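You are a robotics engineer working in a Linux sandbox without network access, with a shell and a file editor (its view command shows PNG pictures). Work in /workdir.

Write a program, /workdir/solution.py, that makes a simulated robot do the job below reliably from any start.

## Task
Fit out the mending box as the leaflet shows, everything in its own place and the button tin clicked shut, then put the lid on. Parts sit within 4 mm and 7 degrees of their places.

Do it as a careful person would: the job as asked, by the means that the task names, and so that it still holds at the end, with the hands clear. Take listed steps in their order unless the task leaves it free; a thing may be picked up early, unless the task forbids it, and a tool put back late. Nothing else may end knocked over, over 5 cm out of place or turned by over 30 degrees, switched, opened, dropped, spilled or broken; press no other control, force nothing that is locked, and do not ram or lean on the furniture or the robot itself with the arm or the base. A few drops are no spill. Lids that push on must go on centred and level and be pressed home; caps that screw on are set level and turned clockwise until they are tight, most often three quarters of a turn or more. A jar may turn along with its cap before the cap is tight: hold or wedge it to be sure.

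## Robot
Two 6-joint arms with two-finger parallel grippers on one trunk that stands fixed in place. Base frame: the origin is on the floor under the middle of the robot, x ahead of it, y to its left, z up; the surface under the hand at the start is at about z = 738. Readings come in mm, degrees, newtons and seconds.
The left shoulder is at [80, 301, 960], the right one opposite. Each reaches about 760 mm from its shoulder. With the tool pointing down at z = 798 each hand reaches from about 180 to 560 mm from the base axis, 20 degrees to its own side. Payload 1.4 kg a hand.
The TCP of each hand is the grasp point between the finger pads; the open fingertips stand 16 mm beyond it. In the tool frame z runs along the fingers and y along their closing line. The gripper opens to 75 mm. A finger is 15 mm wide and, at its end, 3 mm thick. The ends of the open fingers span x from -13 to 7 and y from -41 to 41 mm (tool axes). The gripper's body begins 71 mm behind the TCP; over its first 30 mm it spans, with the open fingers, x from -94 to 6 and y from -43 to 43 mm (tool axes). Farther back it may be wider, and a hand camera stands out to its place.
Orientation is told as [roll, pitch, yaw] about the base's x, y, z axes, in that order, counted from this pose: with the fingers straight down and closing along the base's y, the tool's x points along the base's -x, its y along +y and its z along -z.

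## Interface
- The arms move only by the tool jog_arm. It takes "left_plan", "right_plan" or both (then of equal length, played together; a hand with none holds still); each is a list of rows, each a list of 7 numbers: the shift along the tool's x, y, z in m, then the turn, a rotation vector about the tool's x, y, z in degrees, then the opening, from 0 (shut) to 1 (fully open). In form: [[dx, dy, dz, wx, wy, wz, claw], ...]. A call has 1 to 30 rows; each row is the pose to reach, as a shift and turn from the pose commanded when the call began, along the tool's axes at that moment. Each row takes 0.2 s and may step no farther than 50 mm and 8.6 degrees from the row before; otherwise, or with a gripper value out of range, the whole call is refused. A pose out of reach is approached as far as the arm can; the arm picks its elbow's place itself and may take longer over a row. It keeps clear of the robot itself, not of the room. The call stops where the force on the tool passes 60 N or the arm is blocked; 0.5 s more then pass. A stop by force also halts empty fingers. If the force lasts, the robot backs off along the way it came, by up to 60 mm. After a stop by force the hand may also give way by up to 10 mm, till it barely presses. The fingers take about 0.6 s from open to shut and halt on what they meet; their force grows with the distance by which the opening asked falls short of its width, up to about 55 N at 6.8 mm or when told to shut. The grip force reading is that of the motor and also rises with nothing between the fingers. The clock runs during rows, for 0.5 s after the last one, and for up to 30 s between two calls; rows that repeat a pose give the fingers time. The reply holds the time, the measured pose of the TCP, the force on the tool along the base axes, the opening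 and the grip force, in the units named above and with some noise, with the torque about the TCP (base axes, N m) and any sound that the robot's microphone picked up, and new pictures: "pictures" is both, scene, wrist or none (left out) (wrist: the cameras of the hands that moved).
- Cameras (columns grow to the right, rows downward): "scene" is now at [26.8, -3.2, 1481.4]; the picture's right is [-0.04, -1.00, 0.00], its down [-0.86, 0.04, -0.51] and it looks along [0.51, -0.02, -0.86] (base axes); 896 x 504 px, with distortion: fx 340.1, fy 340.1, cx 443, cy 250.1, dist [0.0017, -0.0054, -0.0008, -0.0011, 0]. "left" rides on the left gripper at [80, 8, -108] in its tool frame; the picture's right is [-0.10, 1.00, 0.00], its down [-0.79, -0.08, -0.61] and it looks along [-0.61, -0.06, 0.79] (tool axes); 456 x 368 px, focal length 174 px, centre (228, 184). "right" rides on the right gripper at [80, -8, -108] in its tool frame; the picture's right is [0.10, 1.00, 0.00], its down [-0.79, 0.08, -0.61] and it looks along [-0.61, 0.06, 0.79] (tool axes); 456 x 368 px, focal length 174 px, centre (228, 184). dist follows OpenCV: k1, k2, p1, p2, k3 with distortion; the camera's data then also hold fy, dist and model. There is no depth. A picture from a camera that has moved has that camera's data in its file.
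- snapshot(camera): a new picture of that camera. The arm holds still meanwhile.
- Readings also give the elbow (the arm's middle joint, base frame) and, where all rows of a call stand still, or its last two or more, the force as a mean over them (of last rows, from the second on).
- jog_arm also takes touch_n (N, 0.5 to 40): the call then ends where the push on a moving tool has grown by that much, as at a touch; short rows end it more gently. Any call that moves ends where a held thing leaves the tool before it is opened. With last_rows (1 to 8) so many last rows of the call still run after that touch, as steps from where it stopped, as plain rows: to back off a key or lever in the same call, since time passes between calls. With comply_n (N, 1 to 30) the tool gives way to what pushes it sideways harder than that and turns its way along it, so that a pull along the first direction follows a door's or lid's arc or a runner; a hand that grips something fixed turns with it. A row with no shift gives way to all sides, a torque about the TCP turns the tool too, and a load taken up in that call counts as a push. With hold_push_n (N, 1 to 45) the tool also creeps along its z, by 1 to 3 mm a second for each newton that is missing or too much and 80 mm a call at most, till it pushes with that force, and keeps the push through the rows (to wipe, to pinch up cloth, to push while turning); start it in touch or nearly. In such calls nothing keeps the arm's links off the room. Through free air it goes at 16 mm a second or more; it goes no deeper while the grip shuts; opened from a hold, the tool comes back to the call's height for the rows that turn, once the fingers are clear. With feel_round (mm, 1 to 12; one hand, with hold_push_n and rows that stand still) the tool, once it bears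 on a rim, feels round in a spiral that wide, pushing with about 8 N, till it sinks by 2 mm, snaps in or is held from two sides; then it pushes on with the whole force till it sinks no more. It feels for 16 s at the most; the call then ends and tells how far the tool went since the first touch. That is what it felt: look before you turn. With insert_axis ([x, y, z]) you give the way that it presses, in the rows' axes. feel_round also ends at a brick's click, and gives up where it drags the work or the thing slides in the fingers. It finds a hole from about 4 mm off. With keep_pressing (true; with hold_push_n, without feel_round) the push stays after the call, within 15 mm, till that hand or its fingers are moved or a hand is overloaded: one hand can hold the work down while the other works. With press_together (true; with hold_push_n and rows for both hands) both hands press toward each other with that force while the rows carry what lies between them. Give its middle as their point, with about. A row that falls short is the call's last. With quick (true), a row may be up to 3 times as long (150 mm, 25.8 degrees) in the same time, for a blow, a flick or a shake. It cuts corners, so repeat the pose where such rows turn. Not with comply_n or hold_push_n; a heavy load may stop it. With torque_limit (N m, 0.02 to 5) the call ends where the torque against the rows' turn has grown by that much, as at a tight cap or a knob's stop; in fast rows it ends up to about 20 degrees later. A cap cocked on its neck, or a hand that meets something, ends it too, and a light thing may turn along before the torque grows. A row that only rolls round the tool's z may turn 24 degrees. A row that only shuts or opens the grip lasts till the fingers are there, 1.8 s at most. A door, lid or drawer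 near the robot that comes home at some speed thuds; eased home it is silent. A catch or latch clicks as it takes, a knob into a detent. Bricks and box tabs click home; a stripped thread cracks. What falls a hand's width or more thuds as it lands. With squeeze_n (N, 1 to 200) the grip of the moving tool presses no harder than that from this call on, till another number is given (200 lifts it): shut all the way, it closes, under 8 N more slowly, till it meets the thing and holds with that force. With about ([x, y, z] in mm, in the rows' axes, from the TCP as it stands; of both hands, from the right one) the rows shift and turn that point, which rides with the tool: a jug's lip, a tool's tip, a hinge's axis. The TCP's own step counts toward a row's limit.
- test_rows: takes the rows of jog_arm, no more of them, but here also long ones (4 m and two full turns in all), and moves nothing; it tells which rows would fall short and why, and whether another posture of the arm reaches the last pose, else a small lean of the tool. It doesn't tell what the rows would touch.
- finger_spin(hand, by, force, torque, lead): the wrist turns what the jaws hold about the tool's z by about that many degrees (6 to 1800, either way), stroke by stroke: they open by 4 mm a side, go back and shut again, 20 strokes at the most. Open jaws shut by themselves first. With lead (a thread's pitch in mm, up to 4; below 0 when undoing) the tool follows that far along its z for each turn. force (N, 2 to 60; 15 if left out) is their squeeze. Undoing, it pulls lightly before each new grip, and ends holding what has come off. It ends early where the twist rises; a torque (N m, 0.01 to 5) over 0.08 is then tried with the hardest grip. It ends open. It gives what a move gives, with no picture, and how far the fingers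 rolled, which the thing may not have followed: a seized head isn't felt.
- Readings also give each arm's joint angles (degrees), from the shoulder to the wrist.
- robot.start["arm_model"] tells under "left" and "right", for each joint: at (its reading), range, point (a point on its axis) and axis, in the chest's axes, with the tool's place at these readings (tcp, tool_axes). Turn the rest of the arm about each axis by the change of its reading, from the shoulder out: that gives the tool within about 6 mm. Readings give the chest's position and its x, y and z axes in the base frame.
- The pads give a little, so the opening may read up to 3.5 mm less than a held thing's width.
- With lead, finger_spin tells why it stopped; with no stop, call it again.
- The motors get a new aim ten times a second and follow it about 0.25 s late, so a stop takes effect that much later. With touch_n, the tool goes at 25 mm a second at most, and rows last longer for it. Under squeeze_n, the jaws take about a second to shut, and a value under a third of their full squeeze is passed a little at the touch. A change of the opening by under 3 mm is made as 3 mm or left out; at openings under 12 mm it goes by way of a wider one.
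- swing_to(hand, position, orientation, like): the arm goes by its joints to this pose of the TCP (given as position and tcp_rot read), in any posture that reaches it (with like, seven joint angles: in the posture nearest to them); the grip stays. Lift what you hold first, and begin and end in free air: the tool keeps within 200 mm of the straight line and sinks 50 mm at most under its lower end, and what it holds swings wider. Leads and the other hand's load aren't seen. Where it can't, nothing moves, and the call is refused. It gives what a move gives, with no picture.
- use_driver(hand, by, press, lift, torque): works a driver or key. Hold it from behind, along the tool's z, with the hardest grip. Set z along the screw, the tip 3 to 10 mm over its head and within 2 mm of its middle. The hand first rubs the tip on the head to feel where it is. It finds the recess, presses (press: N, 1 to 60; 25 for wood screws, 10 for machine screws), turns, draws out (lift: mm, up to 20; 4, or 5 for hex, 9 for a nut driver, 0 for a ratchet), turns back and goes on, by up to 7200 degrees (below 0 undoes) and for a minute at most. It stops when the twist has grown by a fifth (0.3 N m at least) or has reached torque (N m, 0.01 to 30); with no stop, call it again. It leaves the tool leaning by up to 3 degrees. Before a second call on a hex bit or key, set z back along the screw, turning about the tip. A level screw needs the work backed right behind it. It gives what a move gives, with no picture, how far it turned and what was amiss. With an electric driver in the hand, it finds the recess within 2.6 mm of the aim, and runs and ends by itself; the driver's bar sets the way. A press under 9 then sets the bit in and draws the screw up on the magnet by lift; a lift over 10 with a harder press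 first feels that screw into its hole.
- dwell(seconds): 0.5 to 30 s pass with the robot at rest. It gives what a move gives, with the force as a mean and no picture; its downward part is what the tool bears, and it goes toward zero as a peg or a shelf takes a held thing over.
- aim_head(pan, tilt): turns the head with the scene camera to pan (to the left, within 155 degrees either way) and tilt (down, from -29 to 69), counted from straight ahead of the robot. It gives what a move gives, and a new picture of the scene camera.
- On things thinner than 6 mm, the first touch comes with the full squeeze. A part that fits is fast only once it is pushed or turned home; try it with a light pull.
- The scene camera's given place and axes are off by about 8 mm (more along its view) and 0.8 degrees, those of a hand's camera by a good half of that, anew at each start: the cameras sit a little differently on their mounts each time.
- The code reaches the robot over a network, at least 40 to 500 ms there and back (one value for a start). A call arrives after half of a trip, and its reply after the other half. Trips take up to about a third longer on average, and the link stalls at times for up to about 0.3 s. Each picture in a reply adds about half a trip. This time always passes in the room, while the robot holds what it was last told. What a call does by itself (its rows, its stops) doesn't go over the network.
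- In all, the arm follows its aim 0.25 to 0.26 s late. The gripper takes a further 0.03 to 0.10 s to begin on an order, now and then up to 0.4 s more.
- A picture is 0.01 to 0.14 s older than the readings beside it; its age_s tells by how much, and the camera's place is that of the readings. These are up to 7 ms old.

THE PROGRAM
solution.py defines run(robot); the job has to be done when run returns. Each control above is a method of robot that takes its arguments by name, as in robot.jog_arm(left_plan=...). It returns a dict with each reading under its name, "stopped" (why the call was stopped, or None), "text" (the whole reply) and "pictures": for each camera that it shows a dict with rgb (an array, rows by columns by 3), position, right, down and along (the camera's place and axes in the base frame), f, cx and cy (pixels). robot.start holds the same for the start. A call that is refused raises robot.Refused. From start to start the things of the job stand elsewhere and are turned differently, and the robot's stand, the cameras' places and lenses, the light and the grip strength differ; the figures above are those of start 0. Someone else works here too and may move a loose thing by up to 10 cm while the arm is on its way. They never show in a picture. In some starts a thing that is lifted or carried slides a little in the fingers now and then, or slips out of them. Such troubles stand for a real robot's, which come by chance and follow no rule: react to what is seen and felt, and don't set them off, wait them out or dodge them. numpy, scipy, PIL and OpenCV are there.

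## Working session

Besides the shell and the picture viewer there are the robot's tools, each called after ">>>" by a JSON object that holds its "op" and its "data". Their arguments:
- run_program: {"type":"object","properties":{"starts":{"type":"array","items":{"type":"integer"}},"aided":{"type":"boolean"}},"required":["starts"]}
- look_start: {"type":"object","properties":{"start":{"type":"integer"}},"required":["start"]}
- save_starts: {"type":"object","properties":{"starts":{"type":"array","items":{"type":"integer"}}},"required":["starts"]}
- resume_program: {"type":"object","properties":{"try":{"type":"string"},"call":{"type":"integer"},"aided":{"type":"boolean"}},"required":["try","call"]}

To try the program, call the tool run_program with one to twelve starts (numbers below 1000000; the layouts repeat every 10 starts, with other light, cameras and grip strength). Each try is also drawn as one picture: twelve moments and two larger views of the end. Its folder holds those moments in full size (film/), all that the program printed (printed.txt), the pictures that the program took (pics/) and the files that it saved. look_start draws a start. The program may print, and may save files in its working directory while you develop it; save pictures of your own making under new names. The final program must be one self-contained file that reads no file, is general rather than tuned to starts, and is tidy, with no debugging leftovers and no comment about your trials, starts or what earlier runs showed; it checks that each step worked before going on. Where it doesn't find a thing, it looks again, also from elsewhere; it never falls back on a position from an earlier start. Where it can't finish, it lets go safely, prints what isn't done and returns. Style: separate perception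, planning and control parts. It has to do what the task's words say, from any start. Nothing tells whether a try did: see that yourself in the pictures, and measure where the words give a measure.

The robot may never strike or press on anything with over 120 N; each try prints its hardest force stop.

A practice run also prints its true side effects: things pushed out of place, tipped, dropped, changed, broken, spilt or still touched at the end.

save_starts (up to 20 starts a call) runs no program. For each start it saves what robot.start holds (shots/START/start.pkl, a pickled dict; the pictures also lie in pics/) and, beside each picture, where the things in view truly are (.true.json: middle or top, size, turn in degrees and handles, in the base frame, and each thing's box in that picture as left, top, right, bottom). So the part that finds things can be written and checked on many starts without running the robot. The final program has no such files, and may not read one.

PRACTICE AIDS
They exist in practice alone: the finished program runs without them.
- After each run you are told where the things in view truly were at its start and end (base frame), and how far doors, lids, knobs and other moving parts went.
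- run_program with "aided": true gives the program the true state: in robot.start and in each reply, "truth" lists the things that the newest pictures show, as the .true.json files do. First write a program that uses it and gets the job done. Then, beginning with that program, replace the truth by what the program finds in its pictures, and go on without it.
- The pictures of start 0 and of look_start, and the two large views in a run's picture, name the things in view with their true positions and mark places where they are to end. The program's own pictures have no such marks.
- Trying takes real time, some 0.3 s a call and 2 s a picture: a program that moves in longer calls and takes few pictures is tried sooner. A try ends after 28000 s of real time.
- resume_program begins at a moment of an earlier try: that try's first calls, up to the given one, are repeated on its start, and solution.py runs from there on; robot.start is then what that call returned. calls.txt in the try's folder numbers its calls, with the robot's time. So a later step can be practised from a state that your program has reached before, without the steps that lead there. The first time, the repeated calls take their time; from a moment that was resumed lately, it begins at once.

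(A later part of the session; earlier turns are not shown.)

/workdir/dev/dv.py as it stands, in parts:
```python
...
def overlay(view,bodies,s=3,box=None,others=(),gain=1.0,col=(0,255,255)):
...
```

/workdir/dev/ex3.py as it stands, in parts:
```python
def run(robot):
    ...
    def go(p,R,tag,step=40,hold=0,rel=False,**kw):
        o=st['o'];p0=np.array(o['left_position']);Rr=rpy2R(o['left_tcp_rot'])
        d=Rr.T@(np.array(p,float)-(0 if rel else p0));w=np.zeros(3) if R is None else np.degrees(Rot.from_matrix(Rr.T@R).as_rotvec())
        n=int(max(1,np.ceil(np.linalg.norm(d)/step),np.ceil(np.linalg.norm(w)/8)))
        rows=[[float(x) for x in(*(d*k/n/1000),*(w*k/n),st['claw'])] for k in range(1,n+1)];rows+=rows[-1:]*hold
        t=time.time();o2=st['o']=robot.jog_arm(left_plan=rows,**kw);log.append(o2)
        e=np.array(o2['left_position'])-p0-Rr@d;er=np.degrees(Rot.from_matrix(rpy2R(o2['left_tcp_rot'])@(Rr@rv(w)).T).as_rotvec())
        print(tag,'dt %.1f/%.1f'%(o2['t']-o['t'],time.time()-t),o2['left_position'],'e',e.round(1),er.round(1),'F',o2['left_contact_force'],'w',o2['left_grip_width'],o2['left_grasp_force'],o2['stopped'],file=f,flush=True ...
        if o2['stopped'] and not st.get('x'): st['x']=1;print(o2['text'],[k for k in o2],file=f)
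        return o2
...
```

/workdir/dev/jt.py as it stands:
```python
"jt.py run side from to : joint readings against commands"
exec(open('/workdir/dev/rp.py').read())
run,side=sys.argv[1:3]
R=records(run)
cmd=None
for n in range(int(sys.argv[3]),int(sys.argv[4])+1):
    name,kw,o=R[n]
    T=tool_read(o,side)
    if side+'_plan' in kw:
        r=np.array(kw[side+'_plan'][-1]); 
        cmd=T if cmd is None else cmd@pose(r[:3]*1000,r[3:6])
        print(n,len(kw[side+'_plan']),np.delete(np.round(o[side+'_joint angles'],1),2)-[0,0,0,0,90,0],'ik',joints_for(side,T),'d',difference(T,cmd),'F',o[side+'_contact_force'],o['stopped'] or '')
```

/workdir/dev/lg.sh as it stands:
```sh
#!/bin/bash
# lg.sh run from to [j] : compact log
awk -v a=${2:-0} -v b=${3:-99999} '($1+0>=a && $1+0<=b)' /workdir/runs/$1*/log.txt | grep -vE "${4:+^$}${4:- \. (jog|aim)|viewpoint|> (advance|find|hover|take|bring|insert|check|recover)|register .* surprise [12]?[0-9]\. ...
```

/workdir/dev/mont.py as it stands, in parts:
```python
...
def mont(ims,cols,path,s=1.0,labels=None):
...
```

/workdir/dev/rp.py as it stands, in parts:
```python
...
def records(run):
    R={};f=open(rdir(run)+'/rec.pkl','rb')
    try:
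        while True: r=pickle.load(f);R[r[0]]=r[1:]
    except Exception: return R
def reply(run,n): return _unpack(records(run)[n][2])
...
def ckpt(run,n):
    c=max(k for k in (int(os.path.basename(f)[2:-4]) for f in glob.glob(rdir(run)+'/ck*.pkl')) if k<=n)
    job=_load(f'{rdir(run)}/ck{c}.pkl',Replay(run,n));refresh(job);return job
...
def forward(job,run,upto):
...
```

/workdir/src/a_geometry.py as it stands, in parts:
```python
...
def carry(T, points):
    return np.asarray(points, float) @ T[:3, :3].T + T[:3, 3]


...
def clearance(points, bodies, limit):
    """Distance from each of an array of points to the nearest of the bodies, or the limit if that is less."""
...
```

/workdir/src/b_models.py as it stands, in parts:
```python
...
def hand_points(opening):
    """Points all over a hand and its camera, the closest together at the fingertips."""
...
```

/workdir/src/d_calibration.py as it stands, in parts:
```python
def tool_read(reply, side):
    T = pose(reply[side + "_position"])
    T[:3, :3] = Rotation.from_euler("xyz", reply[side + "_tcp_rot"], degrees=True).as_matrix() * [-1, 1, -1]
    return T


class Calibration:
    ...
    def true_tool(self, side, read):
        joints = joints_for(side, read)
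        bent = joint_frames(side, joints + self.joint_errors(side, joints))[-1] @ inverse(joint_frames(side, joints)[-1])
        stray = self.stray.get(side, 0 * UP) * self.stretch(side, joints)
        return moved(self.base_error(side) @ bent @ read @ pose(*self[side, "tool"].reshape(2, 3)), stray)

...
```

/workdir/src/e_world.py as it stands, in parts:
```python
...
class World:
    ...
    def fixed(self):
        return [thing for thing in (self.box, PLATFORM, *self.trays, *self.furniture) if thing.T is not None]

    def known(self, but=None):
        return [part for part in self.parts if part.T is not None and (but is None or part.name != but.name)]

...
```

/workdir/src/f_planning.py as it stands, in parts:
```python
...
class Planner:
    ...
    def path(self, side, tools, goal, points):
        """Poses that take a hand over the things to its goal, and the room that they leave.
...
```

View /workdir/v/m.png

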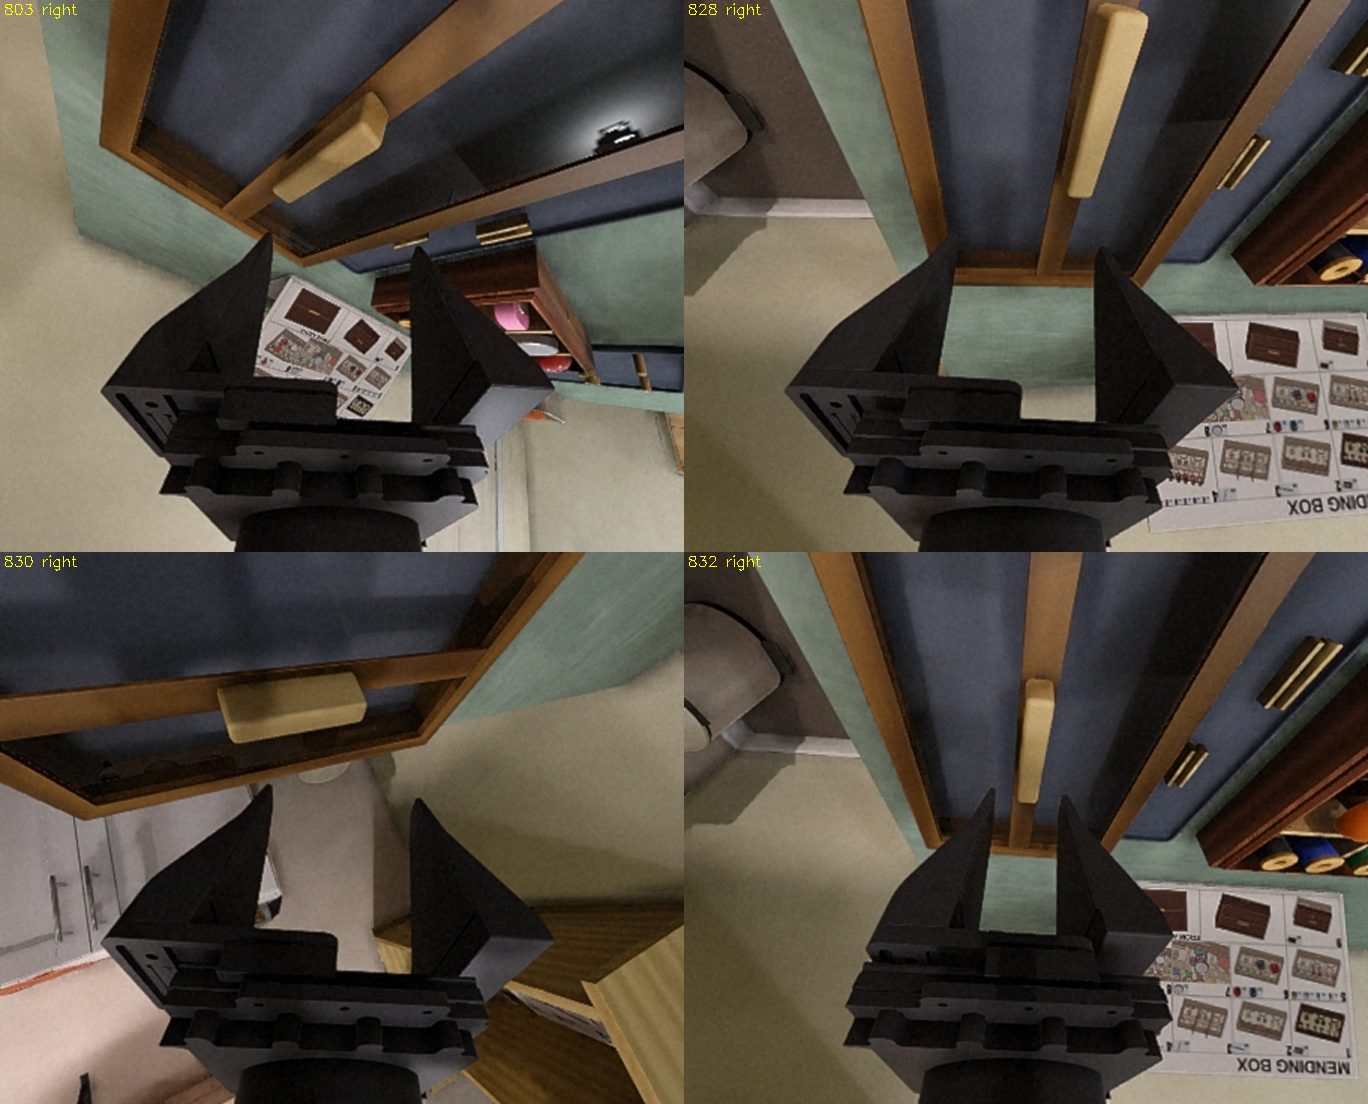

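```bash
cd /workdir && python - <<'E'
import json,glob
for l in range(10):
    out=[]
    for s in range(l,40,10):
        L=B=None
        for f in glob.glob(f'shots/{s}/pics/*.true.json'):
            for t in json.load(open(f))['things']:
                if t['name']=='mending box lid': L=t
                if t['name']=='mending box': B=t
        if L and B: out.append(f"{s}: L{L['size'][0]:.0f} foot {L['centre'][2]-L['size'][2]/2-(B['centre'][2]-B['size'][2]/2):.1f} t{L.get('tilt')}")
    print(' | '.join(out))
E
cat > /tmp/t3.py <<'E'
exec(open('/workdir/dev/rp.py').read())
import re
for d in sorted(glob.glob('/workdir/runs/03[012]_*')):
    run=os.path.basename(d);L=open(d+'/log.txt').read().split('\n')
    k=[i for i,l in enumerate(L) if 'pick box lid' in l]
    if not k: continue
    side='right' if 'right' in L[k[0]] else 'left'
    p=[l for l in L[k[0]:] if ' put cost' in l]
    if not p: continue
    n=int(p[0].split()[0]);R=records(run)
    print(run,side,[(m,R[m][2][side+'_contact_force'][2],R[m][2][side+'_grip_width']) for m in range(n-1,n+3)],R[n][2][side+'_torque'])
E
python /tmp/t3.py
```

```text
0: L278 foot 7.0 t0 | 10: L278 foot 7.0 t0 | 20: L278 foot 7.0 t0 | 30: L278 foot 7.0 t0
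1: L289 foot 5.5 t0 | 11: L289 foot 5.5 t0 | 21: L289 foot 5.5 t0 | 31: L289 foot 5.5 t0
2: L270 foot 6.0 t0 | 12: L270 foot 6.0 t0 | 32: L270 foot 6.0 t0
3: L293 foot 5.5 t0 | 13: L293 foot 5.5 t0 | 23: L293 foot 5.5 t0 | 33: L293 foot 5.5 t0
4: L304 foot 12.5 t0 | 14: L304 foot 12.5 t0 | 24: L304 foot 12.5 t0 | 34: L304 foot 12.5 t0
5: L298 foot 6.5 t0 | 15: L298 foot 6.5 t0 | 25: L298 foot 6.5 t0 | 35: L298 foot 6.5 t0
6: L277 foot 6.5 t0 | 16: L277 foot 6.5 t0 | 26: L277 foot 6.5 t0 | 36: L277 foot 6.5 t0
7: L275 foot 5.5 t0 | 17: L275 foot 5.5 t0 | 27: L275 foot 5.5 t0 | 37: L275 foot 5.5 t0
8: L276 foot 5.5 t0 | 18: L276 foot 5.5 t0 | 28: L276 foot 5.5 t0 | 38: L276 foot 5.5 t0
9: L308 foot 6.5 t0 | 19: L308 foot 6.5 t0 | 29: L308 foot 6.5 t0 | 39: L308 foot 6.5 t0
031_start14 right [(786, 0.9, 14.6), (787, -7.3, 14.6), (788, -6.6, 14.6), (789, -6.9, 14.6)] [0.02, -0.02, -0.01]
031_start17 right [(975, -0.7, 13.1), (976, -3.3, 13.1), (977, -2.6, 13.1), (978, -2.5, 13.1)] [0.01, -0.06, 0.0]
031_start20 right [(886, -0.3, 13.2), (887, -3.2, 13.2), (888, -3.2, 13.2), (889, -2.6, 13.2)] [-0.04, -0.03, 0.01]
031_start29 right [(819, 0.6, 14.6), (820, -4.2, 14.6), (821, -4.6, 14.6), (822, -3.3, 14.6)] [-0.02, 0.0, 0.0]
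031_start32 right [(958, 1.5, 12.6), (959, -2.5, 12.6), (960, -2.8, 12.6), (961, -2.0, 12.6)] [0.0, -0.03, -0.02]
032_start26 right [(759, -0.1, 13.2), (760, -6.3, 13.2), (761, -5.0, 13.2), (762, -5.1, 13.2)] [0.0, 0.0, -0.03]
032_start28 right [(848, 0.9, 12.8), (849, -1.5, 12.8), (850, -1.5, 12.8), (851, -0.7, 12.8)] [0.0, 0.0, -0.04]
032_start30 right [(838, -0.6, 12.9), (839, -3.0, 12.9), (840, -2.1, 12.9), (841, -2.2, 12.9)] [0.0, 0.0, 0.0]
032_start31 right [(965, 0.3, 13.7), (966, -3.4, 13.7), (967, -2.0, 13.7), (968, -3.1, 13.7)] [-0.01, -0.04, -0.02]
032_start33 right [(878, 0.4, 13.9), (879, -4.2, 13.9), (880, -4.2, 13.9), (881, -3.1, 13.9)] [0.02, -0.03, -0.02]
032_start35 right [(843, 2.0, 14.4), (844, -13.3, 14.1), (845, -11.6, 14.4), (846, -6.4, 14.1)] [-0.31, 0.02, 0.01]
032_start38 right [(1008, 0.5, 12.9), (1009, -3.3, 12.9), (1010, -4.3, 12.9), (1011, -3.6, 12.9)] [0.01, -0.01, 0.02]
```

```bash
cd /workdir && cat src/f_planning.py
```

```text
# ======================================================================================
# Planning
# ======================================================================================

CEILING = 88.0
APART = 42.0
REGRIP = 5.0
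PLAY = 11.0

# How far beyond the TCP a pinch may lie, and what counts against that.
DEPTHS = ((3, 0.0), (8, 0.2), (12, 1.2), (18, 5.0))
FAR_DEPTHS = ((8, 0.2), (12, 1.2), (15, 2.5), (18, 5.0), (20, 8.0), (22, 14.0), (25, 25.0))


def other(side):
    return SIDES[side == "left"]


def arm_bodies(side, tool):
    return [hand_body(FULL_OPENING).at(tool)] + limb_bodies(side, tool)


def drawn_in(side, azimuth, roll=0.0):
    """The pose of a hand that is held high and near its shoulder."""
    return joint_frames(side, (azimuth, 3, 102, 68, 0, roll))[-1]


def off_platform(tool, points):
    """The tool's pose, shifted ahead as far as keeps some points of it off the edge of the robot's own platform."""
    (_, _, low), (front, side, high) = PLATFORM.bounds[0]
    xs, ys, zs = carry(tool, points).T
    nearness = np.minimum(np.interp(zs, (low - 30, low - 10, high + 15, high + 45), (0, 1, 1, 0)), (side + 45 - np.abs(ys)).clip(0) / 30)
    return moved(tool, (((front + 20 - xs).clip(0) * nearness).max(), 0, 0))


class Grips:
    """Ways to hold a part: poses of the tool in the part's frame, with the width held and what counts against each."""

    def __init__(self, grips):
        self.grips = list(grips)
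        self.poses, self.widths, self.flaws = map(np.array, zip(*self.grips))

    @classmethod
    def of(cls, part, pinches, step=7.5, depths=DEPTHS):
        grips, body = [], part.at(np.eye(4))
        for rank, (point, closing, width) in enumerate(pinches):
            endwise, slantwise = part.turns == ROUND and closing[2] == 1, closing.max() < 1
            for y in (closing, -closing)[:1 + (closing[2] > 0 or part.turns != ROUND)]:
                pinch, x = pose(point), unit(np.cross(y, np.roll(y, 1)))
                pinch[:3, :3] = np.c_[x, y, np.cross(x, y)]
                for angle, (depth, flaw) in itertools.product([0] if endwise else np.arange(0, 360, step), depths):
                    grip = pinch @ pose(turn=(0, angle, 0)) @ pose(-UP * depth)
                    pads = carry(grip, [(front, width / 2 - 1.5, np.clip(12, depth - 6, depth)) for front in (0, 4.5)])
                    if body.distance(pads, 5).min() < 0.7 and body.distance(carry(grip, hand_points(round(width) + 8)), 5).min() > 2:
                        hidden = max(52 - angle_between(carry(grip, CAMERA.middle) - point, UP), 0) * part.swivels
                        grips.append((grip, width, flaw + 0.5 * rank ** 2 + 10 * slantwise + hidden / 10))
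        return cls(grips)


class Station:
    """A pose in which a part is taken up or put down; onward is the cost of getting it from there to its seat."""

    def __init__(self, T, mouth=0.0, onward=np.inf):
        self.T, self.mouth, self.onward, self.costs = T, mouth, onward, None


class Planner:
    """Chooses grips, places, viewpoints and paths. Its costs are about 1 for each slight risk."""

    def __init__(self, world):
        self.world, self.grips, self.random = world, {}, np.random.default_rng(0)

    # ---- grips

    def grips_for(self, part):
        if part.name not in self.grips:
            self.grips[part.name] = Grips.of(part, part.pinches)
        return self.grips[part.name]

    def stretch_for(self, part):
        """Adds the best of a much finer choice of grips, if an arm barely reaches the part."""
        if not far_out(part):
            return
        point, closing, width = part.pinches[0]
        fine = Grips.of(part, [(point + rise * UP, closing, width) for rise in (0, 6, 10)], 1.0, FAR_DEPTHS)
        costs = self.rate(part, Station(part.T), nearer_side(part), fine)[0] + fine.flaws
        self.grips[part.name] = Grips(self.grips_for(part).grips + [fine.grips[k] for k in np.argsort(costs)[:12]])

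    def rate(self, part, station, side, grips, without=None):
        """For each grip, the cost and the pose of the best way to have the hand at a station."""
        tools = (station.T @ part.symmetries)[None] @ grips.poses[:, None]
        tilt, slant = np.degrees(np.arccos(-tools[..., 2, 2].clip(-1, 1))), np.degrees(np.abs(tools[..., 2, 1]))
        some = np.nonzero((tilt < 80) & (slant < np.minimum(slant.min(1, keepdims=True) + 4, 35)))
        costs = np.full(tilt.shape, np.inf)
        above = tools[some] + np.outer([0, 0, station.mouth + 15, 0], [0, 0, 0, 1])
        room = np.minimum(*(self.world.calibration.room(side, poses) for poses in (tools[some], above)))
        cramp = 5 / (room.clip(0) + 1) + (12 - room).clip(0) * station.mouth / 100
        costs[some] = np.where(room > 0.3, cramp + (tilt[some] / 45) ** 2 + (slant[some] / 15) ** 2, np.inf)
        for width in np.unique(grips.widths):
            some = np.nonzero(np.isfinite(costs) & (grips.widths == width)[:, None])
            if len(some[0]):
                costs[some] += self.tightness(tools[some], round(width + PLAY / 2), (part, without))
        return costs.min(1), tools[np.arange(len(tools)), costs.argmin(1)]

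    def tightness(self, tools, opening, ignored):
        """The cost of how near a hand in each of some poses, and on its way down there, comes to things."""
        world, hand = self.world, hand_points(opening)
        leeway = 1 + np.linalg.norm(hand - (0, 0, 10), axis=1) / 45
        points = carry_all(tools, hand)
        floor = np.minimum(clearance(points, world.trays, 15), points[..., 2] - world.table)
        bodies = [body for body in world.fixed() + world.known() if body not in world.trays and body not in ignored]
        beside = clearance(points, bodies, 25)
        beside[:, ::3] = np.minimum(beside[:, ::3], clearance(points[:, ::3] + UP * 25, bodies, 25))
        beside = np.minimum(beside, clearance(points + UP * 65, [PLATFORM] + world.furniture, 25))
        floor, beside = (np.where(gaps < limit, gaps / leeway, 15).min(1) for gaps, limit in ((floor, 15), (beside, 25)))
        costs = 3 / (floor.clip(0) + 0.5) + 40 * (0.3 - floor).clip(0) + 18 / (beside.clip(-1) + 1.6) + 25 * (-1 - beside).clip(0) - 1.2
        return np.where((floor > -0.7) & (beside > -2), costs, np.inf)

    def risk(self, part, tool, width):
        return self.tightness(tool[None], round(width + PLAY / 2), (part,))[0]

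    def opening_for(self, part, tool, width):
        """The opening that leaves the fingers the most room between a part and its neighbours."""
        plays = np.array([1.8, 1.4, 1, 0.75, 0.5, 0.35]) * PLAY
        openings = np.minimum(width + plays, FULL_OPENING).round()
        return openings[np.argmin([self.tightness(tool[None], opening, (part,))[0] + 30 / play for opening, play in zip(openings, plays)])]

    def costs_at(self, part, station, without=None):
        """The cost of each grip at a station, for each hand."""
        if station.costs is None:
            station.costs, station.tools = map(np.array, zip(*(
                self.rate(part, station, side, self.grips_for(part), without) for side in SIDES)))
        return station.costs

    # ---- routes of parts

    def free_spots(self, part):
        """Places on the table and its trays that have the most room round them."""
        world = self.world
        things = [Body("", [solid], tray.T, tray.scale) for tray in world.trays for solid in tray.solids[1:]]
        room = room_within(grown(world.top, -25) & ~footprints([world.box, PLATFORM] + things + world.furniture + world.known(part)))
        merit = np.where((room > part.reach + 5) & (REACHES.min(0) < 600) & (REACHES.min(0) > 200),
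                         np.minimum(room, 70) - 0.2 * REACHES.max(0).clip(520, 750), -np.inf)
        spots = []
        while len(spots) < 7 and np.isfinite(merit.max()):
            spot = MAP[np.unravel_index(merit.argmax(), merit.shape)]
            merit[np.linalg.norm(MAP - spot, axis=-1) < 110] = -np.inf
            spots.append(spot + UP * world.ground(spot, part))
        return spots

    def resting_places(self, part):
        """Poses in which a part can be put down; a long one also has room where it came from."""
        places = [T for T in part.origins if part.reach > LONG and not self.world.over_box(part.at(T))]
        return places + [part.standing(way, spot) for spot in self.free_spots(part) for way in part.ways_to_rest(45)]

    def stopovers(self, part, seat):
        """Stations at which a part can be put down and taken anew on the way to its seat."""
        world, flaws = self.world, self.grips_for(part).flaws
        stations = [Station(world.seat(twin), twin.mouth) for twin in world.parts if twins(part, twin) and not twin.seated]
        if part.paint != "ply":
            stations = [Station(T) for T in self.resting_places(part)]
        for _ in range(3):
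            onward = np.min([self.costs_at(part, station) + station.onward for station in stations + [seat]], 0)
            for station in stations:
                station.onward = (station.costs + flaws + onward).min() + REGRIP
        return stations

    def dumps(self, part):
        """Stations at which to be rid of a held part: at rest if that can be, or else as it is held."""
        anyhow = [part.standing(spin(turn) @ part.T, spot + 10 * UP) for spot in self.free_spots(part) for turn in range(0, 360, 45)]
        return [Station(T, 0.0, 0.0) for T in self.resting_places(part)] + [Station(T, 0.0, 50.0) for T in anyhow]

    def seat_station(self, part):
        return Station(self.world.seat(part), part.mouth, 0.0)

    def pick(self, part, aside=False):
        """How to take a part up to get it to its seat, or else aside: the cost, hand, tool pose, width and stations ahead."""
        start, seat, grips = Station(part.T), self.seat_station(part), self.grips_for(part)
        taking, stations = self.costs_at(part, start) + grips.flaws, [] if aside else [seat]
        if not np.isfinite(taking).any():
            return np.inf, None, None, None, []
        totals = taking + self.costs_at(part, seat)
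        if aside or totals.min() > taking.min() + (seat.costs + grips.flaws).min() + REGRIP:
            stations += [station for station in self.stopovers(part, seat) if part.gap(station.T, part.T)[0] > 20 + 100 * aside]
            totals = taking + np.min([station.costs + station.onward for station in stations] + [taking + np.inf], 0)
        chance = self.random.random(totals.shape) * part.failures
        hand, grip = np.unravel_index((totals + chance).argmin(), totals.shape)
        return totals[hand, grip], SIDES[hand], start.tools[hand, grip], grips.widths[grip], stations

    def put(self, part, side, grip, width, stations):
        """Where to put a part as it is now held: the cost, the station and the tool's pose there."""
        choice = np.inf, None, None
        for station in sorted(stations, key=lambda station: station.onward):
            if station.onward < choice[0]:
                (cost,), (tool,) = self.rate(part, station, side, Grips([(grip, width, 0)]))
                choice = min(choice, (cost + station.onward, station, tool), key=lambda option: option[0])
        return choice

    def difficulty(self, part, without=None):
        """The least cost of taking a part up at all."""
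        return (self.costs_at(part, Station(part.T), without) + self.grips_for(part).flaws).min()

    def hindrance(self, part):
        """A loose part that had better be moved before this one is taken, if there is one."""
        cost, culprit = min(self.difficulty(part), 60), None
        for neighbour in self.world.neighbours(part) if cost > 3 * REGRIP else ():
            beside = neighbour.centre[2] > part.foot and length(neighbour.centre - part.centre) < part.reach + neighbour.reach + 110
            if beside and not neighbour.seated:
                detour = self.difficulty(part, neighbour) + 2 * REGRIP
                if detour < cost and detour + self.difficulty(neighbour) < cost:
                    cost, culprit = detour + self.difficulty(neighbour), neighbour
        return culprit

    def press(self, part):
        """The hand, and its pose, to bear on the middle of a lid with shut fingers."""
        top = pose(UP * part.corners[:, 2].max() * part.scale)
        fingers = Grips((top @ spin(turn) @ pose(turn=(0, 180 + tilt, 0)) @ pose((-1, 0, -15)), 0, 0)
                        for tilt in range(-50, 51, 5) for turn in range(0, 360 // part.turns, 15))
        options = [(*self.rate(part, Station(self.world.seat(part)), side, fingers), side) for side in SIDES]
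        costs, tools, side = min(options, key=lambda option: option[0].min())
        return side, tools[costs.argmin()] if np.isfinite(costs.min()) else None

    # ---- viewpoints

    def viewpoint(self, side, tools, body, eyes=(), margin=18.0, busy=()):
        """A pose from which a hand's camera sees a body well, and differently from some eyes, with its cost.

        tools are the present poses of both hands; if the other one cannot make way, busy are the poses that it will take.
        """
        world, mount, count = self.world, self.world.calibration.mounts[side], 900
        low, high = np.transpose([(-25, 25), (115, 190), (-40, 40), (-105, 105), (-0.4, 0.4), (-0.7, -0.2), (140, 260)])
        draws = self.random.uniform(low, high, (count, 7))
        turns = Rotation.from_euler("ZYX", draws[:, :3] + (heading(body.centre - SHOULDERS[side]), 0, 0), degrees=True)
        distance = draws[:, 6] + margin + 90 * (np.arange(count) % 5 == 0)
        poses = np.tile(np.eye(4), (count, 1, 1))
        poses[:, :3, :3] = (turns * Rotation.from_euler("z", draws[:, 3:4], degrees=True)).as_matrix()
        aims = carry(mount, unit(np.c_[draws[:, 4:6], np.ones(count)]) * distance[:, None])
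        poses[:, :3, 3] = body.centre - np.einsum("nij,nj->ni", poses[:, :3, :3], aims)
        points, lenses = carry_all(poses, hand_points(FULL_OPENING)), carry_all(poses, mount[None, :3, 3])[:, 0]
        arm = [limb for tool in busy for limb in arm_bodies(other(side), tool)]
        feasible = ((world.calibration.room(side, poses) > 4) & (points[..., 2].min(1) > world.table + CEILING + margin - 18)
                    & (clearance(points, world.fixed() + world.known(), margin).min(1) >= margin)
                    & (clearance(points, arm, APART + 25).min(1) >= APART + 25))
        rays = unit(lenses - body.centre)
        joints = joints_for(side, poses)
        costs = distance / 60 + np.abs(joints - joints_for(side, tools[side])).max(1) / 120 + (-OUTWARD[side] * joints[:, 0] / 45).clip(0) ** 3
        costs += ((50 - joints[:, 2]) / 10).clip(0)
        costs += sum(2.5 * np.abs(rays @ unit(eye - body.centre)) ** 3 for eye in eyes) + 6 * np.maximum(0.6 - rays[:, 2], 0)
        hiding = [thing for thing in world.fixed() + world.known() if thing.name != body.name] + arm
        sizes = np.ptp(body.corners, axis=0)
        faces = np.abs(rays @ body.T[:3, :3]) @ (sizes.min() / sizes)
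        marks = body.samples()
        if busy:
            marks = np.vstack([marks + 6 * unit(marks - body.centre), body.outward(np.vstack([8 * ring(9), 8 * ring(9) + 12 * UP]))])
        options = [(costs[k] - 1.5 * min(faces[k], 1) + 5 * (1 - unhidden(marks, lenses[k], hiding, 5).mean()), poses[k])
                   for k in np.argsort(np.where(feasible, costs - 1.5 * faces, np.inf))[:min(feasible.sum(), 45)]
                   if self.limb_room(side, poses[k], arm) > 20]
        options.sort(key=lambda option: option[0])
        return next((option for option in options[:8] if not busy or self.path(
            side, tools, option[1], hand_points(FULL_OPENING))[1] > 18), (np.inf, None))

    # ---- paths

    def limb_room(self, side, tool, arm):
        """How far the forearm and wrist stay from the other arm and the furniture."""
        joints = np.array([frame[:3, 3] for frame in joint_frames(side, joints_for(side, tool))])
        points = np.vstack([np.linspace(joints[2], joints[3], 7), joints[4]])
        return min(clearance(points, arm, 150).min() - APART, clearance(points, self.world.furniture, 100).min()) - 42

    def path(self, side, tools, goal, points):
        """Poses that take a hand over the things to its goal, and the room that they leave.

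        points lie on the hand and on what it holds, in the tool's frame.
        """
        world, arm = self.world, arm_bodies(other(side), tools[other(side)])
        ends = [joints_for(side, T) for T in (tools[side], goal)]
        near = [drawn_in(side, joints[0], joints[5]) for joints in ends]

        def aloft(T, ceiling):
            return off_platform(raised(T, max(world.table + ceiling - carry(T, points)[:, 2].min(), 0)), points)

        def room(poses):
            hand = carry_all(np.array(poses), points)
            beside = clearance(hand, world.furniture + [PLATFORM], 25).min(1)
            allowance = np.max([25 - beside[k] - 0.15 * np.abs(hand - hand[k]).max((1, 2)) for k in (0, -1)], 0)
            return min((beside + allowance.clip(0)).min(), clearance(hand, arm, APART + 25).min() - APART,
                       *(self.limb_room(side, T, arm) for T in poses[::-2]))

        options = []
        for ceiling, detour in ((CEILING, []), (1.7 * CEILING, []), (CEILING, near[:1]), (CEILING, near[1:]), (CEILING, near)):
            stops = [joints_for(side, T) for T in (aloft(tools[side], ceiling), *detour, aloft(goal, ceiling))]
            poses = [tools[side], aloft(tools[side], ceiling)]
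            for a, b in zip(stops, stops[1:]):
                poses += [aloft(joint_frames(side, q)[-1], ceiling) for q in np.linspace(a, b, 2 + int(np.abs(a - b).max() / 4))[1:-1]]
            poses += [aloft(goal, ceiling), goal]
            options.append((poses, room(poses)))
            if options[-1][1] > 18:
                break
        return max(options, key=lambda option: option[1])
```

```bash
cd /workdir && X="path|viewpoint|search_for|register" W=150 dev/lg.sh 032_start37 555 650 | grep -E "gold|lower|MISH" | head -70
```

```text
555 lower 1.7
558 ATTEMPT gold thimble 0 real 1729 cpu 221
565 scrutinise gold thimble [347.1 193.3 749.6] tilt 94 cert 0.70 terr [1.1 1.3 -3.4]
565 pick gold thimble cost 10.0 left [349 197 760] tilt 26 width 17 stations 71
567 review gold thimble True [347.1 193 749.7] tilt 94 cert 0.70 terr [1.1 1 -3.3]
574 lower 9.5
575 review gold thimble True [346.1 192.6 750.5] tilt 94 cert 0.66 terr [0.1 0.6 -2.5]
576 MISHAP take the fingers did not get round it
576 ATTEMPT gold thimble 1.0 real 1766 cpu 228
583 scrutinise gold thimble [347.1 193.1 750] tilt 94 cert 0.76 terr [1.1 1.1 -3]
583 pick gold thimble cost 8.9 left [350 200 761] tilt 26 width 17 stations 1
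586 review gold thimble True [347.1 193 750] tilt 94 cert 0.72 terr [1.1 1 -3]
593 lower 8.7
594 review gold thimble True [346.2 192.6 750] tilt 94 cert 0.71 terr [0.2 0.6 -3]
595 MISHAP take the fingers did not get round it
595 ATTEMPT gold thimble 2.0 real 1802 cpu 233
601 scrutinise gold thimble [347.4 193.3 749.6] tilt 94 cert 0.74 terr [1.4 1.3 -3.4]
601 pick gold thimble cost 10.1 left [350 199 760] tilt 34 width 17 stations 71
604 review gold thimble True [347.4 193.3 749.6] tilt 94 cert 0.67 terr [1.4 1.3 -3.4]
608 lower 24.2
609 review gold thimble True [346.6 192.4 750.3] tilt 94 cert 0.73 terr [0.6 0.4 -2.7]
610 MISHAP take the fingers did not get round it
610 ATTEMPT gold thimble 3.0 real 1839 cpu 241
617 scrutinise gold thimble [347.2 193.3 749.9] tilt 94 cert 0.85 terr [1.2 1.3 -3.1]
617 pick gold thimble cost 9.6 left [350 199 760] tilt 34 width 17 stations 71
620 review gold thimble True [347.3 193.1 749.8] tilt 94 cert 0.80 terr [1.3 1.1 -3.2]
624 lower 24.4
625 review gold thimble True [347 192.8 750.1] tilt 94 cert 0.79 terr [1 0.8 -2.9]
626 MISHAP take the fingers did not get round it
626 ATTEMPT gold thimble 4.0 real 1880 cpu 250
634 scrutinise gold thimble [347.4 192.8 749.7] tilt 94 cert 0.80 terr [1.4 0.8 -3.3]
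634 pick gold thimble cost 9.7 left [350 198 760] tilt 34 width 17 stations 71
637 review gold thimble True [347.4 192.8 749.8] tilt 94 cert 0.78 terr [1.4 0.8 -3.2]
641 lower 24.2
642 review gold thimble True [347.3 193.3 750.2] tilt 94 cert 0.77 terr [1.3 1.3 -2.8]
643 MISHAP take the fingers did not get round it
643 ATTEMPT gold thimble 5.0 real 1921 cpu 259
649 scrutinise gold thimble [348 193.2 749.7] tilt 94 cert 0.67 terr [2 1.2 -3.3]
```

```bash
cd /workdir && python dev/jt.py 032_start37 left 570 575;python dev/jt.py 032_start37 left 605 609; ls runs/032_start37/ov | grep -E "^0?(56|57|60)" | tr '\n' ' '; cat > /tmp/t4.py <<'E'
exec(open('/workdir/dev/rp.py').read())
run='032_start37'
job=ckpt(run,558);w=job.world
V=forward(job,run,610)
ims=[];L=[]
for n in V:
    for v in V[n]:
        if n in (561,563,565,567,575,609,560,562):
            ims.append(overlay(v,w.trays+[w.box]+[p for p in w.known() if not p.seated],1,gain=1.3));L.append(str(n))
mont(ims,3,'/workdir/v/m.png',1.15,L)
for n in (574,608):
    T=w.calibration.true_tool('left',tool_read(reply(run,n),'left'));o=round(reply(run,n)['left_grip_width'])
    P=carry(T,hand_points(o))
    print(n,o,np.round(T[:3],2))
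    for b in w.fixed()+w.known():
        d=clearance(P,[b],40)
        if d.min()<25: print('  ',b.name,d.min().round(1),hand_points(o)[d.argmin()].round())
E
python /tmp/t4.py
```

```text
570 1 [  0.   39.  110.7  45.2 -24.4  63.3] ik [ -0.   39.  110.7  45.1  24.5 -63.2] d [0. 0. 0. 0. 0. 0.] F [0.1, 0.9, 0.5] 
571 1 [  0.   39.7 110.7  44.3 -24.4  63.3] ik [ -0.   39.7 110.8  44.3  24.5 -63.3] d [-0.1 -0.5  0.5 -0.  -0.   0. ] F [0.1, -0.3, 0.1] 
572 1 [  0.1  40.4 111.1  43.2 -24.4  63.2] ik [ -0.1  40.5 111.   43.3  24.5 -63.2] d [-1.  -0.9  0.1 -0.  -0.  -0.2] F [0.2, 0.0, 0.8] 
573 1 [  0.1  41.  111.1  42.6 -24.5  63.3] ik [ -0.1  41.  111.1  42.6  24.5 -63.2] d [-1.  -0.7  1.6 -0.  -0.  -0.1] F [-1.8, 1.5, 9.6] 
574 1 [  0.1  40.9 111.2  42.6 -24.4  63.2] ik [ -0.1  40.9 111.2  42.6  24.5 -63.1] d [-1.3 -0.2  0.9 -0.  -0.1 -0.2] F [0.5, 1.0, 7.0] 
575 1 [  0.1  40.9 111.2  42.6 -24.4  63.2] ik [ -0.1  40.9 111.2  42.6  24.5 -63.1] d [-1.3 -0.2  0.9 -0.  -0.1 -0.2] F [0.7, -0.1, 7.6] 
605 2 [ -2.9  42.9 106.4  51.2 -30.2  57.7] ik [  2.8  42.9 106.4  51.2  30.2 -57.8] d [0. 0. 0. 0. 0. 0.] F [-0.4, -0.1, 0.0] 
606 1 [ -2.8  43.8 106.6  50.  -30.2  57.7] ik [  2.8  43.8 106.6  50.   30.2 -57.7] d [-0.5 -0.2 -1.2 -0.1  0.  -0. ] F [0.0, -0.8, 0.0] 
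607 1 [ -2.8  44.2 106.2  50.4 -30.6  57.7] ik [  2.8  44.3 106.2  50.5  30.6 -57.7] d [-0.3 -0.9  3.9 -0.5  0.6  0.2] F [-1.9, 1.4, 10.2] 
608 1 [ -2.7  44.1 106.2  50.5 -30.6  57.7] ik [  2.7  44.1 106.3  50.5  30.7 -57.7] d [-0.8 -1.4  1.5 -0.5  0.5  0.1] F [0.1, 0.8, 5.5] 
609 1 [ -2.7  44.1 106.2  50.5 -30.6  57.7] ik [  2.7  44.1 106.3  50.5  30.7 -57.7] d [-0.8 -1.4  1.5 -0.5  0.5  0.1] F [-0.2, 0.4, 4.6] 
0565_review_gold_thimble.jpg 0567_review_gold_thimble.jpg 0575_review_gold_thimble.jpg 0601_review_gold_thimble.jpg 0604_review_gold_thimble.jpg 0609_review_gold_thimble.jpg  560     0s  register left agr 0.71 surprise 8.4 box [ 521.3   61.5  742.1 -103.6] scale 0.950 [0.1s]
 563     0s  register left agr 0.76 surprise 4.3 box [ 521.2   61.6  742.1 -103.6] scale 0.950 [0.1s]
 565     0s  register left agr 0.70 surprise 20.8 box [ 521.    61.7  742.1 -103.6] scale 0.950 [0.1s]
 567     0s  register left agr 0.80 surprise 6.1 box [ 521.    61.7  742.1 -103.6] scale 0.950 [0.1s]
 578     0s  register left agr 0.84 surprise 5.6 box [ 521.    61.6  742.1 -103.6] scale 0.950 [0.1s]
 580     0s  register left agr 0.69 surprise 10.0 box [ 521.    61.8  742.1 -103.6] scale 0.950 [0.1s]
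 583     0s  register left agr 0.68 surprise 13.6 box [ 521.    61.6  742.1 -103.6] scale 0.950 [0.1s]
 586     0s  register left agr 0.80 surprise 12.8 box [ 521.    61.8  742.1 -103.6] scale 0.950 [0.1s]
 597     0s  register left agr 0.72 surprise 4.7 box [ 521.1   61.8  742.1 -103.6] scale 0.950 [0.1s]
 599     0s  register left agr 0.59 surprise 6.0 box [ 521.1   61.8  742.1 -103.6] scale 0.950 [0.1s]
 601     0s  register left agr 0.65 surprise 6.8 box [ 521.1   61.8  742.1 -103.6] scale 0.950 [0.1s]
 604     0s  register left agr 0.81 surprise 9.6 box [ 521.1   61.8  742.1 -103.6] scale 0.950 [0.1s]
574 33 [[ -0.4  -0.9  -0.2 347.9]
 [ -0.8   0.4  -0.4 196.3]
 [  0.4  -0.   -0.9 770. ]]
   notions tray 4.4 [-92. -16. -54.]
   gold thimble 6.4 [ -7. -19.  12.]
608 37 [[ -0.3  -0.9  -0.2 348.5]
 [ -0.8   0.4  -0.5 198.4]
 [  0.6   0.   -0.8 784.5]]
   notions tray 2.9 [-92. -18. -54.]
   gold thimble 10.6 [ -4. -21.  15.]
   tape measure 24.7 [-94.   0. -62.]
```

View /workdir/v/m.png

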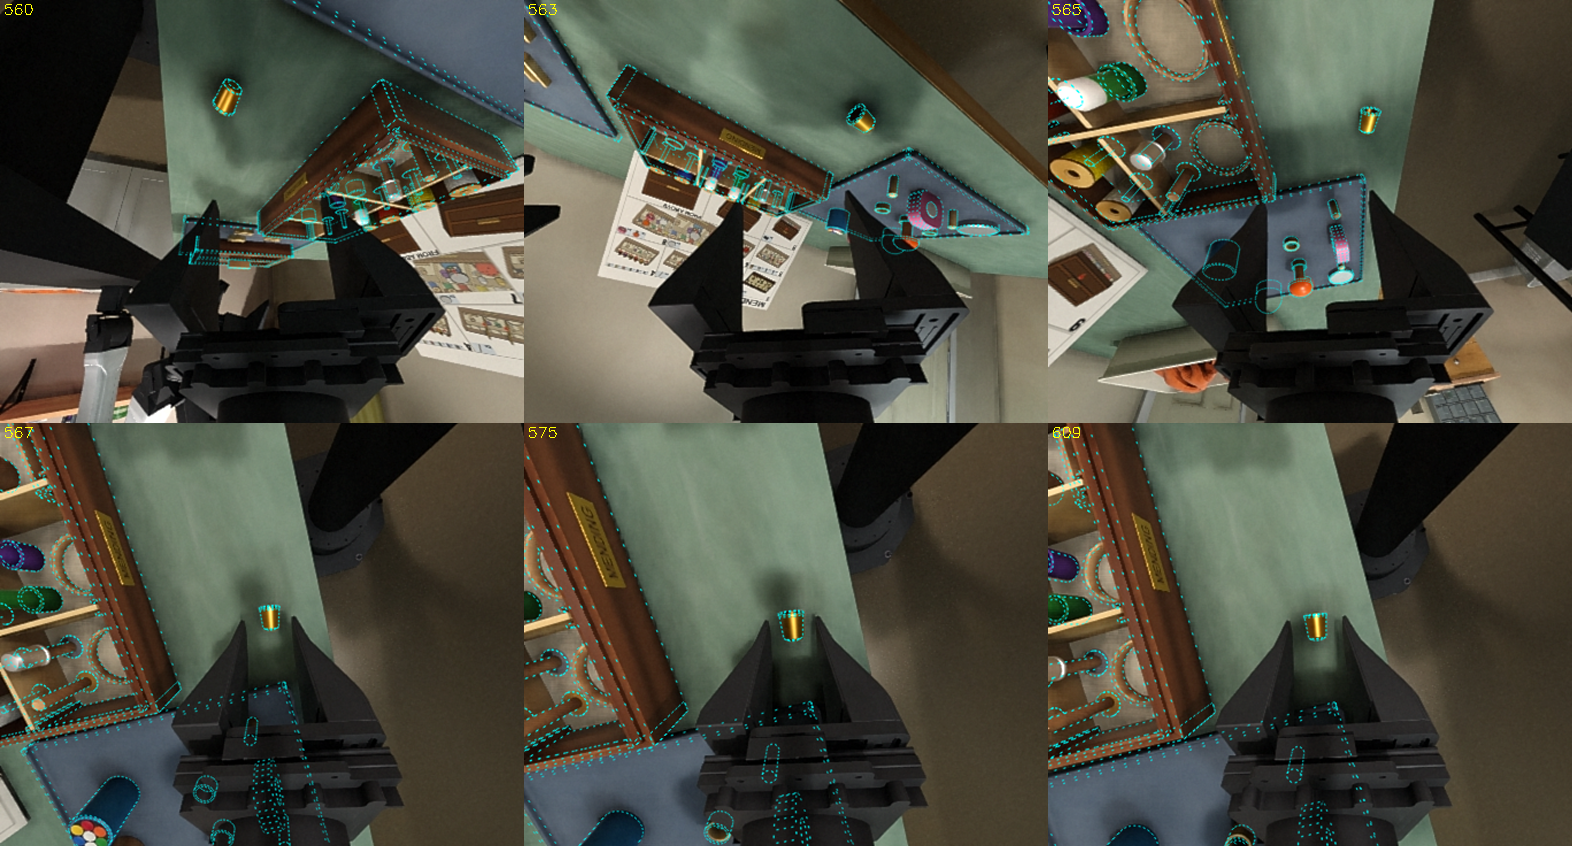

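```bash
cd /workdir && sed -n 1,171p src/b_models.py
```

```text
# ======================================================================================
# Models of the robot and of the things, the things at nominal size
# ======================================================================================

PAINT = {
    "table": (109, 124, 106), "tray": (70, 74, 78), "lining": (160, 146, 120), "walnut": (130, 84, 48),
    "beech": (195, 155, 100), "ply": (215, 188, 138), "oak": (130, 94, 58), "hole": (34, 22, 12), "hand": (55, 54, 52),
    "white": (200, 195, 185), "yellow": (205, 165, 35), "red": (160, 38, 34), "green": (42, 106, 48), "blue": (44, 76, 155),
    "black": (38, 38, 36), "purple": (104, 58, 135), "cap": (240, 236, 224), "gold": (185, 145, 55), "silver": (210, 208, 205),
    "grey": (125, 123, 120), "crimson": (168, 50, 52), "orange": (222, 98, 44), "pink": (222, 132, 165), "tin": (50, 105, 145),
    "buttons": (135, 125, 100), "paper": (215, 210, 203), "basket": (150, 145, 130), "dull gold": (92, 52, 16),
    "dull silver": (90, 88, 86),
}
METALS, MOTLEY = ("gold", "silver"), ("buttons",)

# The six joints that move, each counted about its own axis.
SHOULDERS = {"left": np.array([60.0, 300.0, 960.0]), "right": np.array([60.0, -300.0, 960.0])}
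OUTWARD = {"left": 1, "right": -1}
JOINT_OFFSETS = ((0, 0, 0), (20, 0, 0), (0, 0, 264), (-60, 0, 245), (0, 0, 73.9), (0, 0, 0))
JOINT_AXES = np.eye(3)[[2, 1, 1, 1, 0, 2]]
JOINT_LIMITS = np.array([[-120, -80, 19, -86, -84, -116], [120, 116, 168, 86, 84, 116]])
WRIST_TO_TCP = np.array([44.0, 0.0, 166.4])
FULL_OPENING = 75.0
CAMERA = block((75, 99), (-20, 20), (-130, -106), "hand")


def joint_frames(side, joints):
    """The frame of each joint and, last, that of the tool."""
    frames = [pose(SHOULDERS[side])]
    for offset, axis, angle in zip(JOINT_OFFSETS, JOINT_AXES, joints):
        frames.append(frames[-1] @ pose(offset, axis * angle))
    return frames[1:] + [frames[-1] @ pose(WRIST_TO_TCP)]


def joints_for(side, tools):
    """Joint angles for a tool pose or an array of them; out of reach the elbow comes out straight."""
    x, z = tools[..., :3, 0], tools[..., :3, 2]
    wrist = tools[..., :3, 3] - tools[..., :3, :3] @ WRIST_TO_TCP - SHOULDERS[side]
    out = unit(wrist * [1, 1, 0])
    pitch = np.arctan2((z * out).sum(-1), z[..., 2]) % (2 * np.pi)
    far, high = (wrist * out).sum(-1) - 20 - 73.9 * np.sin(pitch), wrist[..., 2] - 73.9 * np.cos(pitch)
    upper, fore = 264.0, np.hypot(60, 245)
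    bend = np.arccos(np.clip((far ** 2 + high ** 2 - upper ** 2 - fore ** 2) / (2 * upper * fore), -1, 1))
    shoulder = np.arctan2(far, high) - np.arctan2(fore * np.sin(bend), upper + fore * np.cos(bend))
    elbow = bend + np.arctan2(60, 245)
    level = out * np.cos(pitch)[..., None] - UP * np.sin(pitch)[..., None]
    return np.degrees(np.stack([np.arctan2(out[..., 1], out[..., 0]), shoulder, elbow, pitch - shoulder - elbow,
                                np.arcsin(np.clip((z * np.cross(out, UP)).sum(-1), -1, 1)),
                                np.arctan2((np.cross(level, x) * z).sum(-1), (level * x).sum(-1))], -1))


def camera_room(side, tools):
    """How far a hand's camera stays clear of its own upper arm, for a tool pose or an array of them."""
    azimuth, lean = np.radians(np.moveaxis(joints_for(side, tools)[..., :2, None], -2, 0))
    out = np.cos(azimuth) * (1, 0, 0) + np.sin(azimuth) * (0, 1, 0)
    upper, way = out * np.sin(lean) + UP * np.cos(lean), tools[..., :3, :] @ [*CAMERA.middle, 1] - SHOULDERS[side] - 20 * out
    return np.linalg.norm(way - upper * (way * upper).sum(-1, keepdims=True).clip(0), axis=-1) - 73


def reachable(side, tool):
    """The tool pose itself, or else one that the arm allows: nearer or farther out, or turned a little about the TCP."""
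    for _ in range(150):
        joints, out = joints_for(side, tool), unit((tool[:3, 3] - SHOULDERS[side]) * (1, 1, 0))
        allowed = np.clip(joints, *JOINT_LIMITS)
        if camera_room(side, tool) < 0:
            tool = moved(tool, out)
        elif np.abs(joints - allowed).max() < 0.2:
            return tool
        elif joints[2] != allowed[2]:
            tool = moved(tool, out * np.sign(joints[2] - allowed[2]))
        else:
            tool = moved(tool, turn=0.25 * difference(joint_frames(side, allowed)[-1], tool)[3:])
    return joint_frames(side, allowed)[-1]


# Sections through a finger, from its tip: z, the x of its back and its thickness. Its front is straight.
FINGER = ((15, -4.3, 2.3), (3, -15.5, 4.1), (-14, -25.8, 7.5), (-42, -49.7, 19.4), (-54, -92, 24.3), (-65, -92, 25.2))
FINGER_FRONT = 6.5


def finger_solids(opening):
    return [Hull([(x, sign * (opening / 2 + y), z) for z, back, thick in pair for x in (back, FINGER_FRONT)
                  for y in (0, thick)], "hand") for sign in (-1, 1) for pair in zip(FINGER, FINGER[1:])]


def palm_solids(opening):
    half = max(opening / 2 + 26, 44)
    return [block((-94, 6), (-half, half), (-74, -62), "hand"), block((-94, 0), (-44, 44), (-100, -74), "hand"),
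            Round((-170, -100), 30, "hand", at=(-44, 0))]


@functools.lru_cache(maxsize=None)
def hand_body(opening):
    return Body("hand", finger_solids(opening) + palm_solids(opening))


@functools.lru_cache(maxsize=None)
def hand_points(opening):
    """Points all over a hand and its camera, the closest together at the fingertips."""
    heights, backs, thicknesses = np.transpose(FINGER[::-1])
    points = []
    for z in [*range(15, -43, -3), -54]:
        count = {15: 3, 9: 4, 3: 4, -6: 5, -15: 5, -24: 5, -33: 5, -42: 5, -54: 7}.get(z, 2)
        xs = np.linspace(np.interp(z, heights, backs), FINGER_FRONT, count)
        section = [(x, np.interp(z, heights, thicknesses)) for x in xs] + [(x, 0) for x in xs[[0, -1]] if count > 4]
        points += [(x, sign * (opening / 2 + y), z) for x, y in section for sign in (-1, 1)]
    plate, palm, wrist = palm_solids(opening)
    points += itertools.product(np.linspace(-94, 6, 5), np.linspace(-1, 1, 5) * plate.corners[:, 1].max(), [-62])
    points += [(x, y, z) for x, z in ((30, -95), (55, -95), (77, -98), (96, -106), (96, -118), (96, -130), (75, -135)) for y in (-20, 0, 20)]
    return np.vstack([points, palm.corners, wrist.corners[::7]])


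LIMBS = [Body("limb", [Round((-30, size + 30), radius, "hand")]) for size, radius in ((264, 45), (252, 42), (74, 38))]
LIMBS.append(Body("limb", [CAMERA, block((0, 75), (-15, 15), (-135, -95), "hand")]))


def limb_bodies(side, tool):
    """The upper arm, forearm, wrist and camera for a pose of the tool."""
    frames = joint_frames(side, joints_for(side, tool))
    return [limb.at(T) for limb, T in zip(LIMBS, (frames[1], frames[2] @ pose(turn=(0, -13.8, 0)), frames[3], tool))]


# The box's frame: x to the right as the leaflet draws it, y to the back, z up from the table.
FLOOR, SHOULDER, LIP = 10.0, 45.7, 52.4
SPINDLES = dict(zip(("white", "yellow", "red", "green", "blue", "black"), ((x, 53) for x in (-111, -69, -21, 21, 69, 111))))
SOCKETS = {"green": (-20, -3), "purple": (20, -3)}
PEGS = {"gold": (-110, -3), "silver": (-70, -3)}
TIN_RING, CUSHION_RING, MUSHROOM_SOCKET, TAPE_FRAME = (0, -52), (-90, -52), (90, -11), (90, -58)
LONG_SLOT, SHORT_SLOTS = 20, (-45, 45)
TRAY_FLOOR, LEAFLET_WIDTH = 6.0, 430.0
ROUND = 48


def frame_solids(inner, outer, zs, paint, at=(0, 0)):
    """Four walls round a rectangle, given by its inner and outer half sizes."""
    x, y = at
    return [wall for s in (-1, 1) for wall in (
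        block((x + s * inner[0], x + s * outer[0]), (y - outer[1], y + outer[1]), zs, paint),
        block((x - outer[0], x + outer[0]), (y + s * inner[1], y + s * outer[1]), zs, paint))]


def box_solids():
    solids = [block((-135, 135), (-85, 85), (0, FLOOR), "lining")]
    solids += frame_solids((135, 85), (145, 95), (0, SHOULDER), "walnut")
    solids += frame_solids((135, 85), (137.8, 87.6), (SHOULDER, LIP), "walnut")
    solids += frame_solids((26.3, 10.6), (30.3, 14.6), (FLOOR, 21.5), "beech", TAPE_FRAME)
    for end, rib in itertools.product((-1, 1), (np.array([3.9, 6.2]), np.array([-3.9, -6.2]))):
        solids.append(block((end * 135, end * 129.3), LONG_SLOT + rib, (FLOOR, 51.6), "walnut"))
        solids += [block(x + rib, (end * 85, end * 79.3), (FLOOR, 51.6), "walnut") for x in SHORT_SLOTS]
    for colour, at in SPINDLES.items():
        solids += [Round((FLOOR, FLOOR + 0.3), 10.6, colour, at=at), Round((FLOOR, 42.8), 3, "beech", at=at)]
    for colour, at in zip(("gold", "grey"), PEGS.values()):
        solids += [Round((FLOOR, FLOOR + 0.3), 11.8, colour, at=at), Round((FLOOR, 56), 5.4, "beech", at=at)]
    solids += [Round((FLOOR, 27), 11.8, colour, 8.9, at) for colour, at in SOCKETS.items()]
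    return solids + [Round((FLOOR, 29.5), 12.9, "beech", 10.7, MUSHROOM_SOCKET),
                     Round((FLOOR, 18), 26.9, "beech", 23.4, TIN_RING), Round((FLOOR, 18), 29.2, "beech", 25.8, CUSHION_RING)]


def lid_solids():
    return (frame_solids((128.8, 78), (145, 95), (37, 40.2), "walnut") + frame_solids((140, 90), (145, 95), (0, 37), "walnut")
            + [block((-128.8, 128.8), (-10.4, 10.4), (37, 40.2), "walnut"), block((-35, 35), (-6.7, 6.7), (40.2, 64), "beech")])


def divider_solids(half, notches, notched, whole):
    """A divider that is notched between two heights and whole between two others."""
    ends = np.reshape([-half, *(x + side for x in notches for side in (-3, 3)), half], (-1, 2))
    return [block((-half, half), (-2.1, 2.1), whole, "ply")] + [block(xs, (-2.1, 2.1), notched, "ply") for xs in ends]
```

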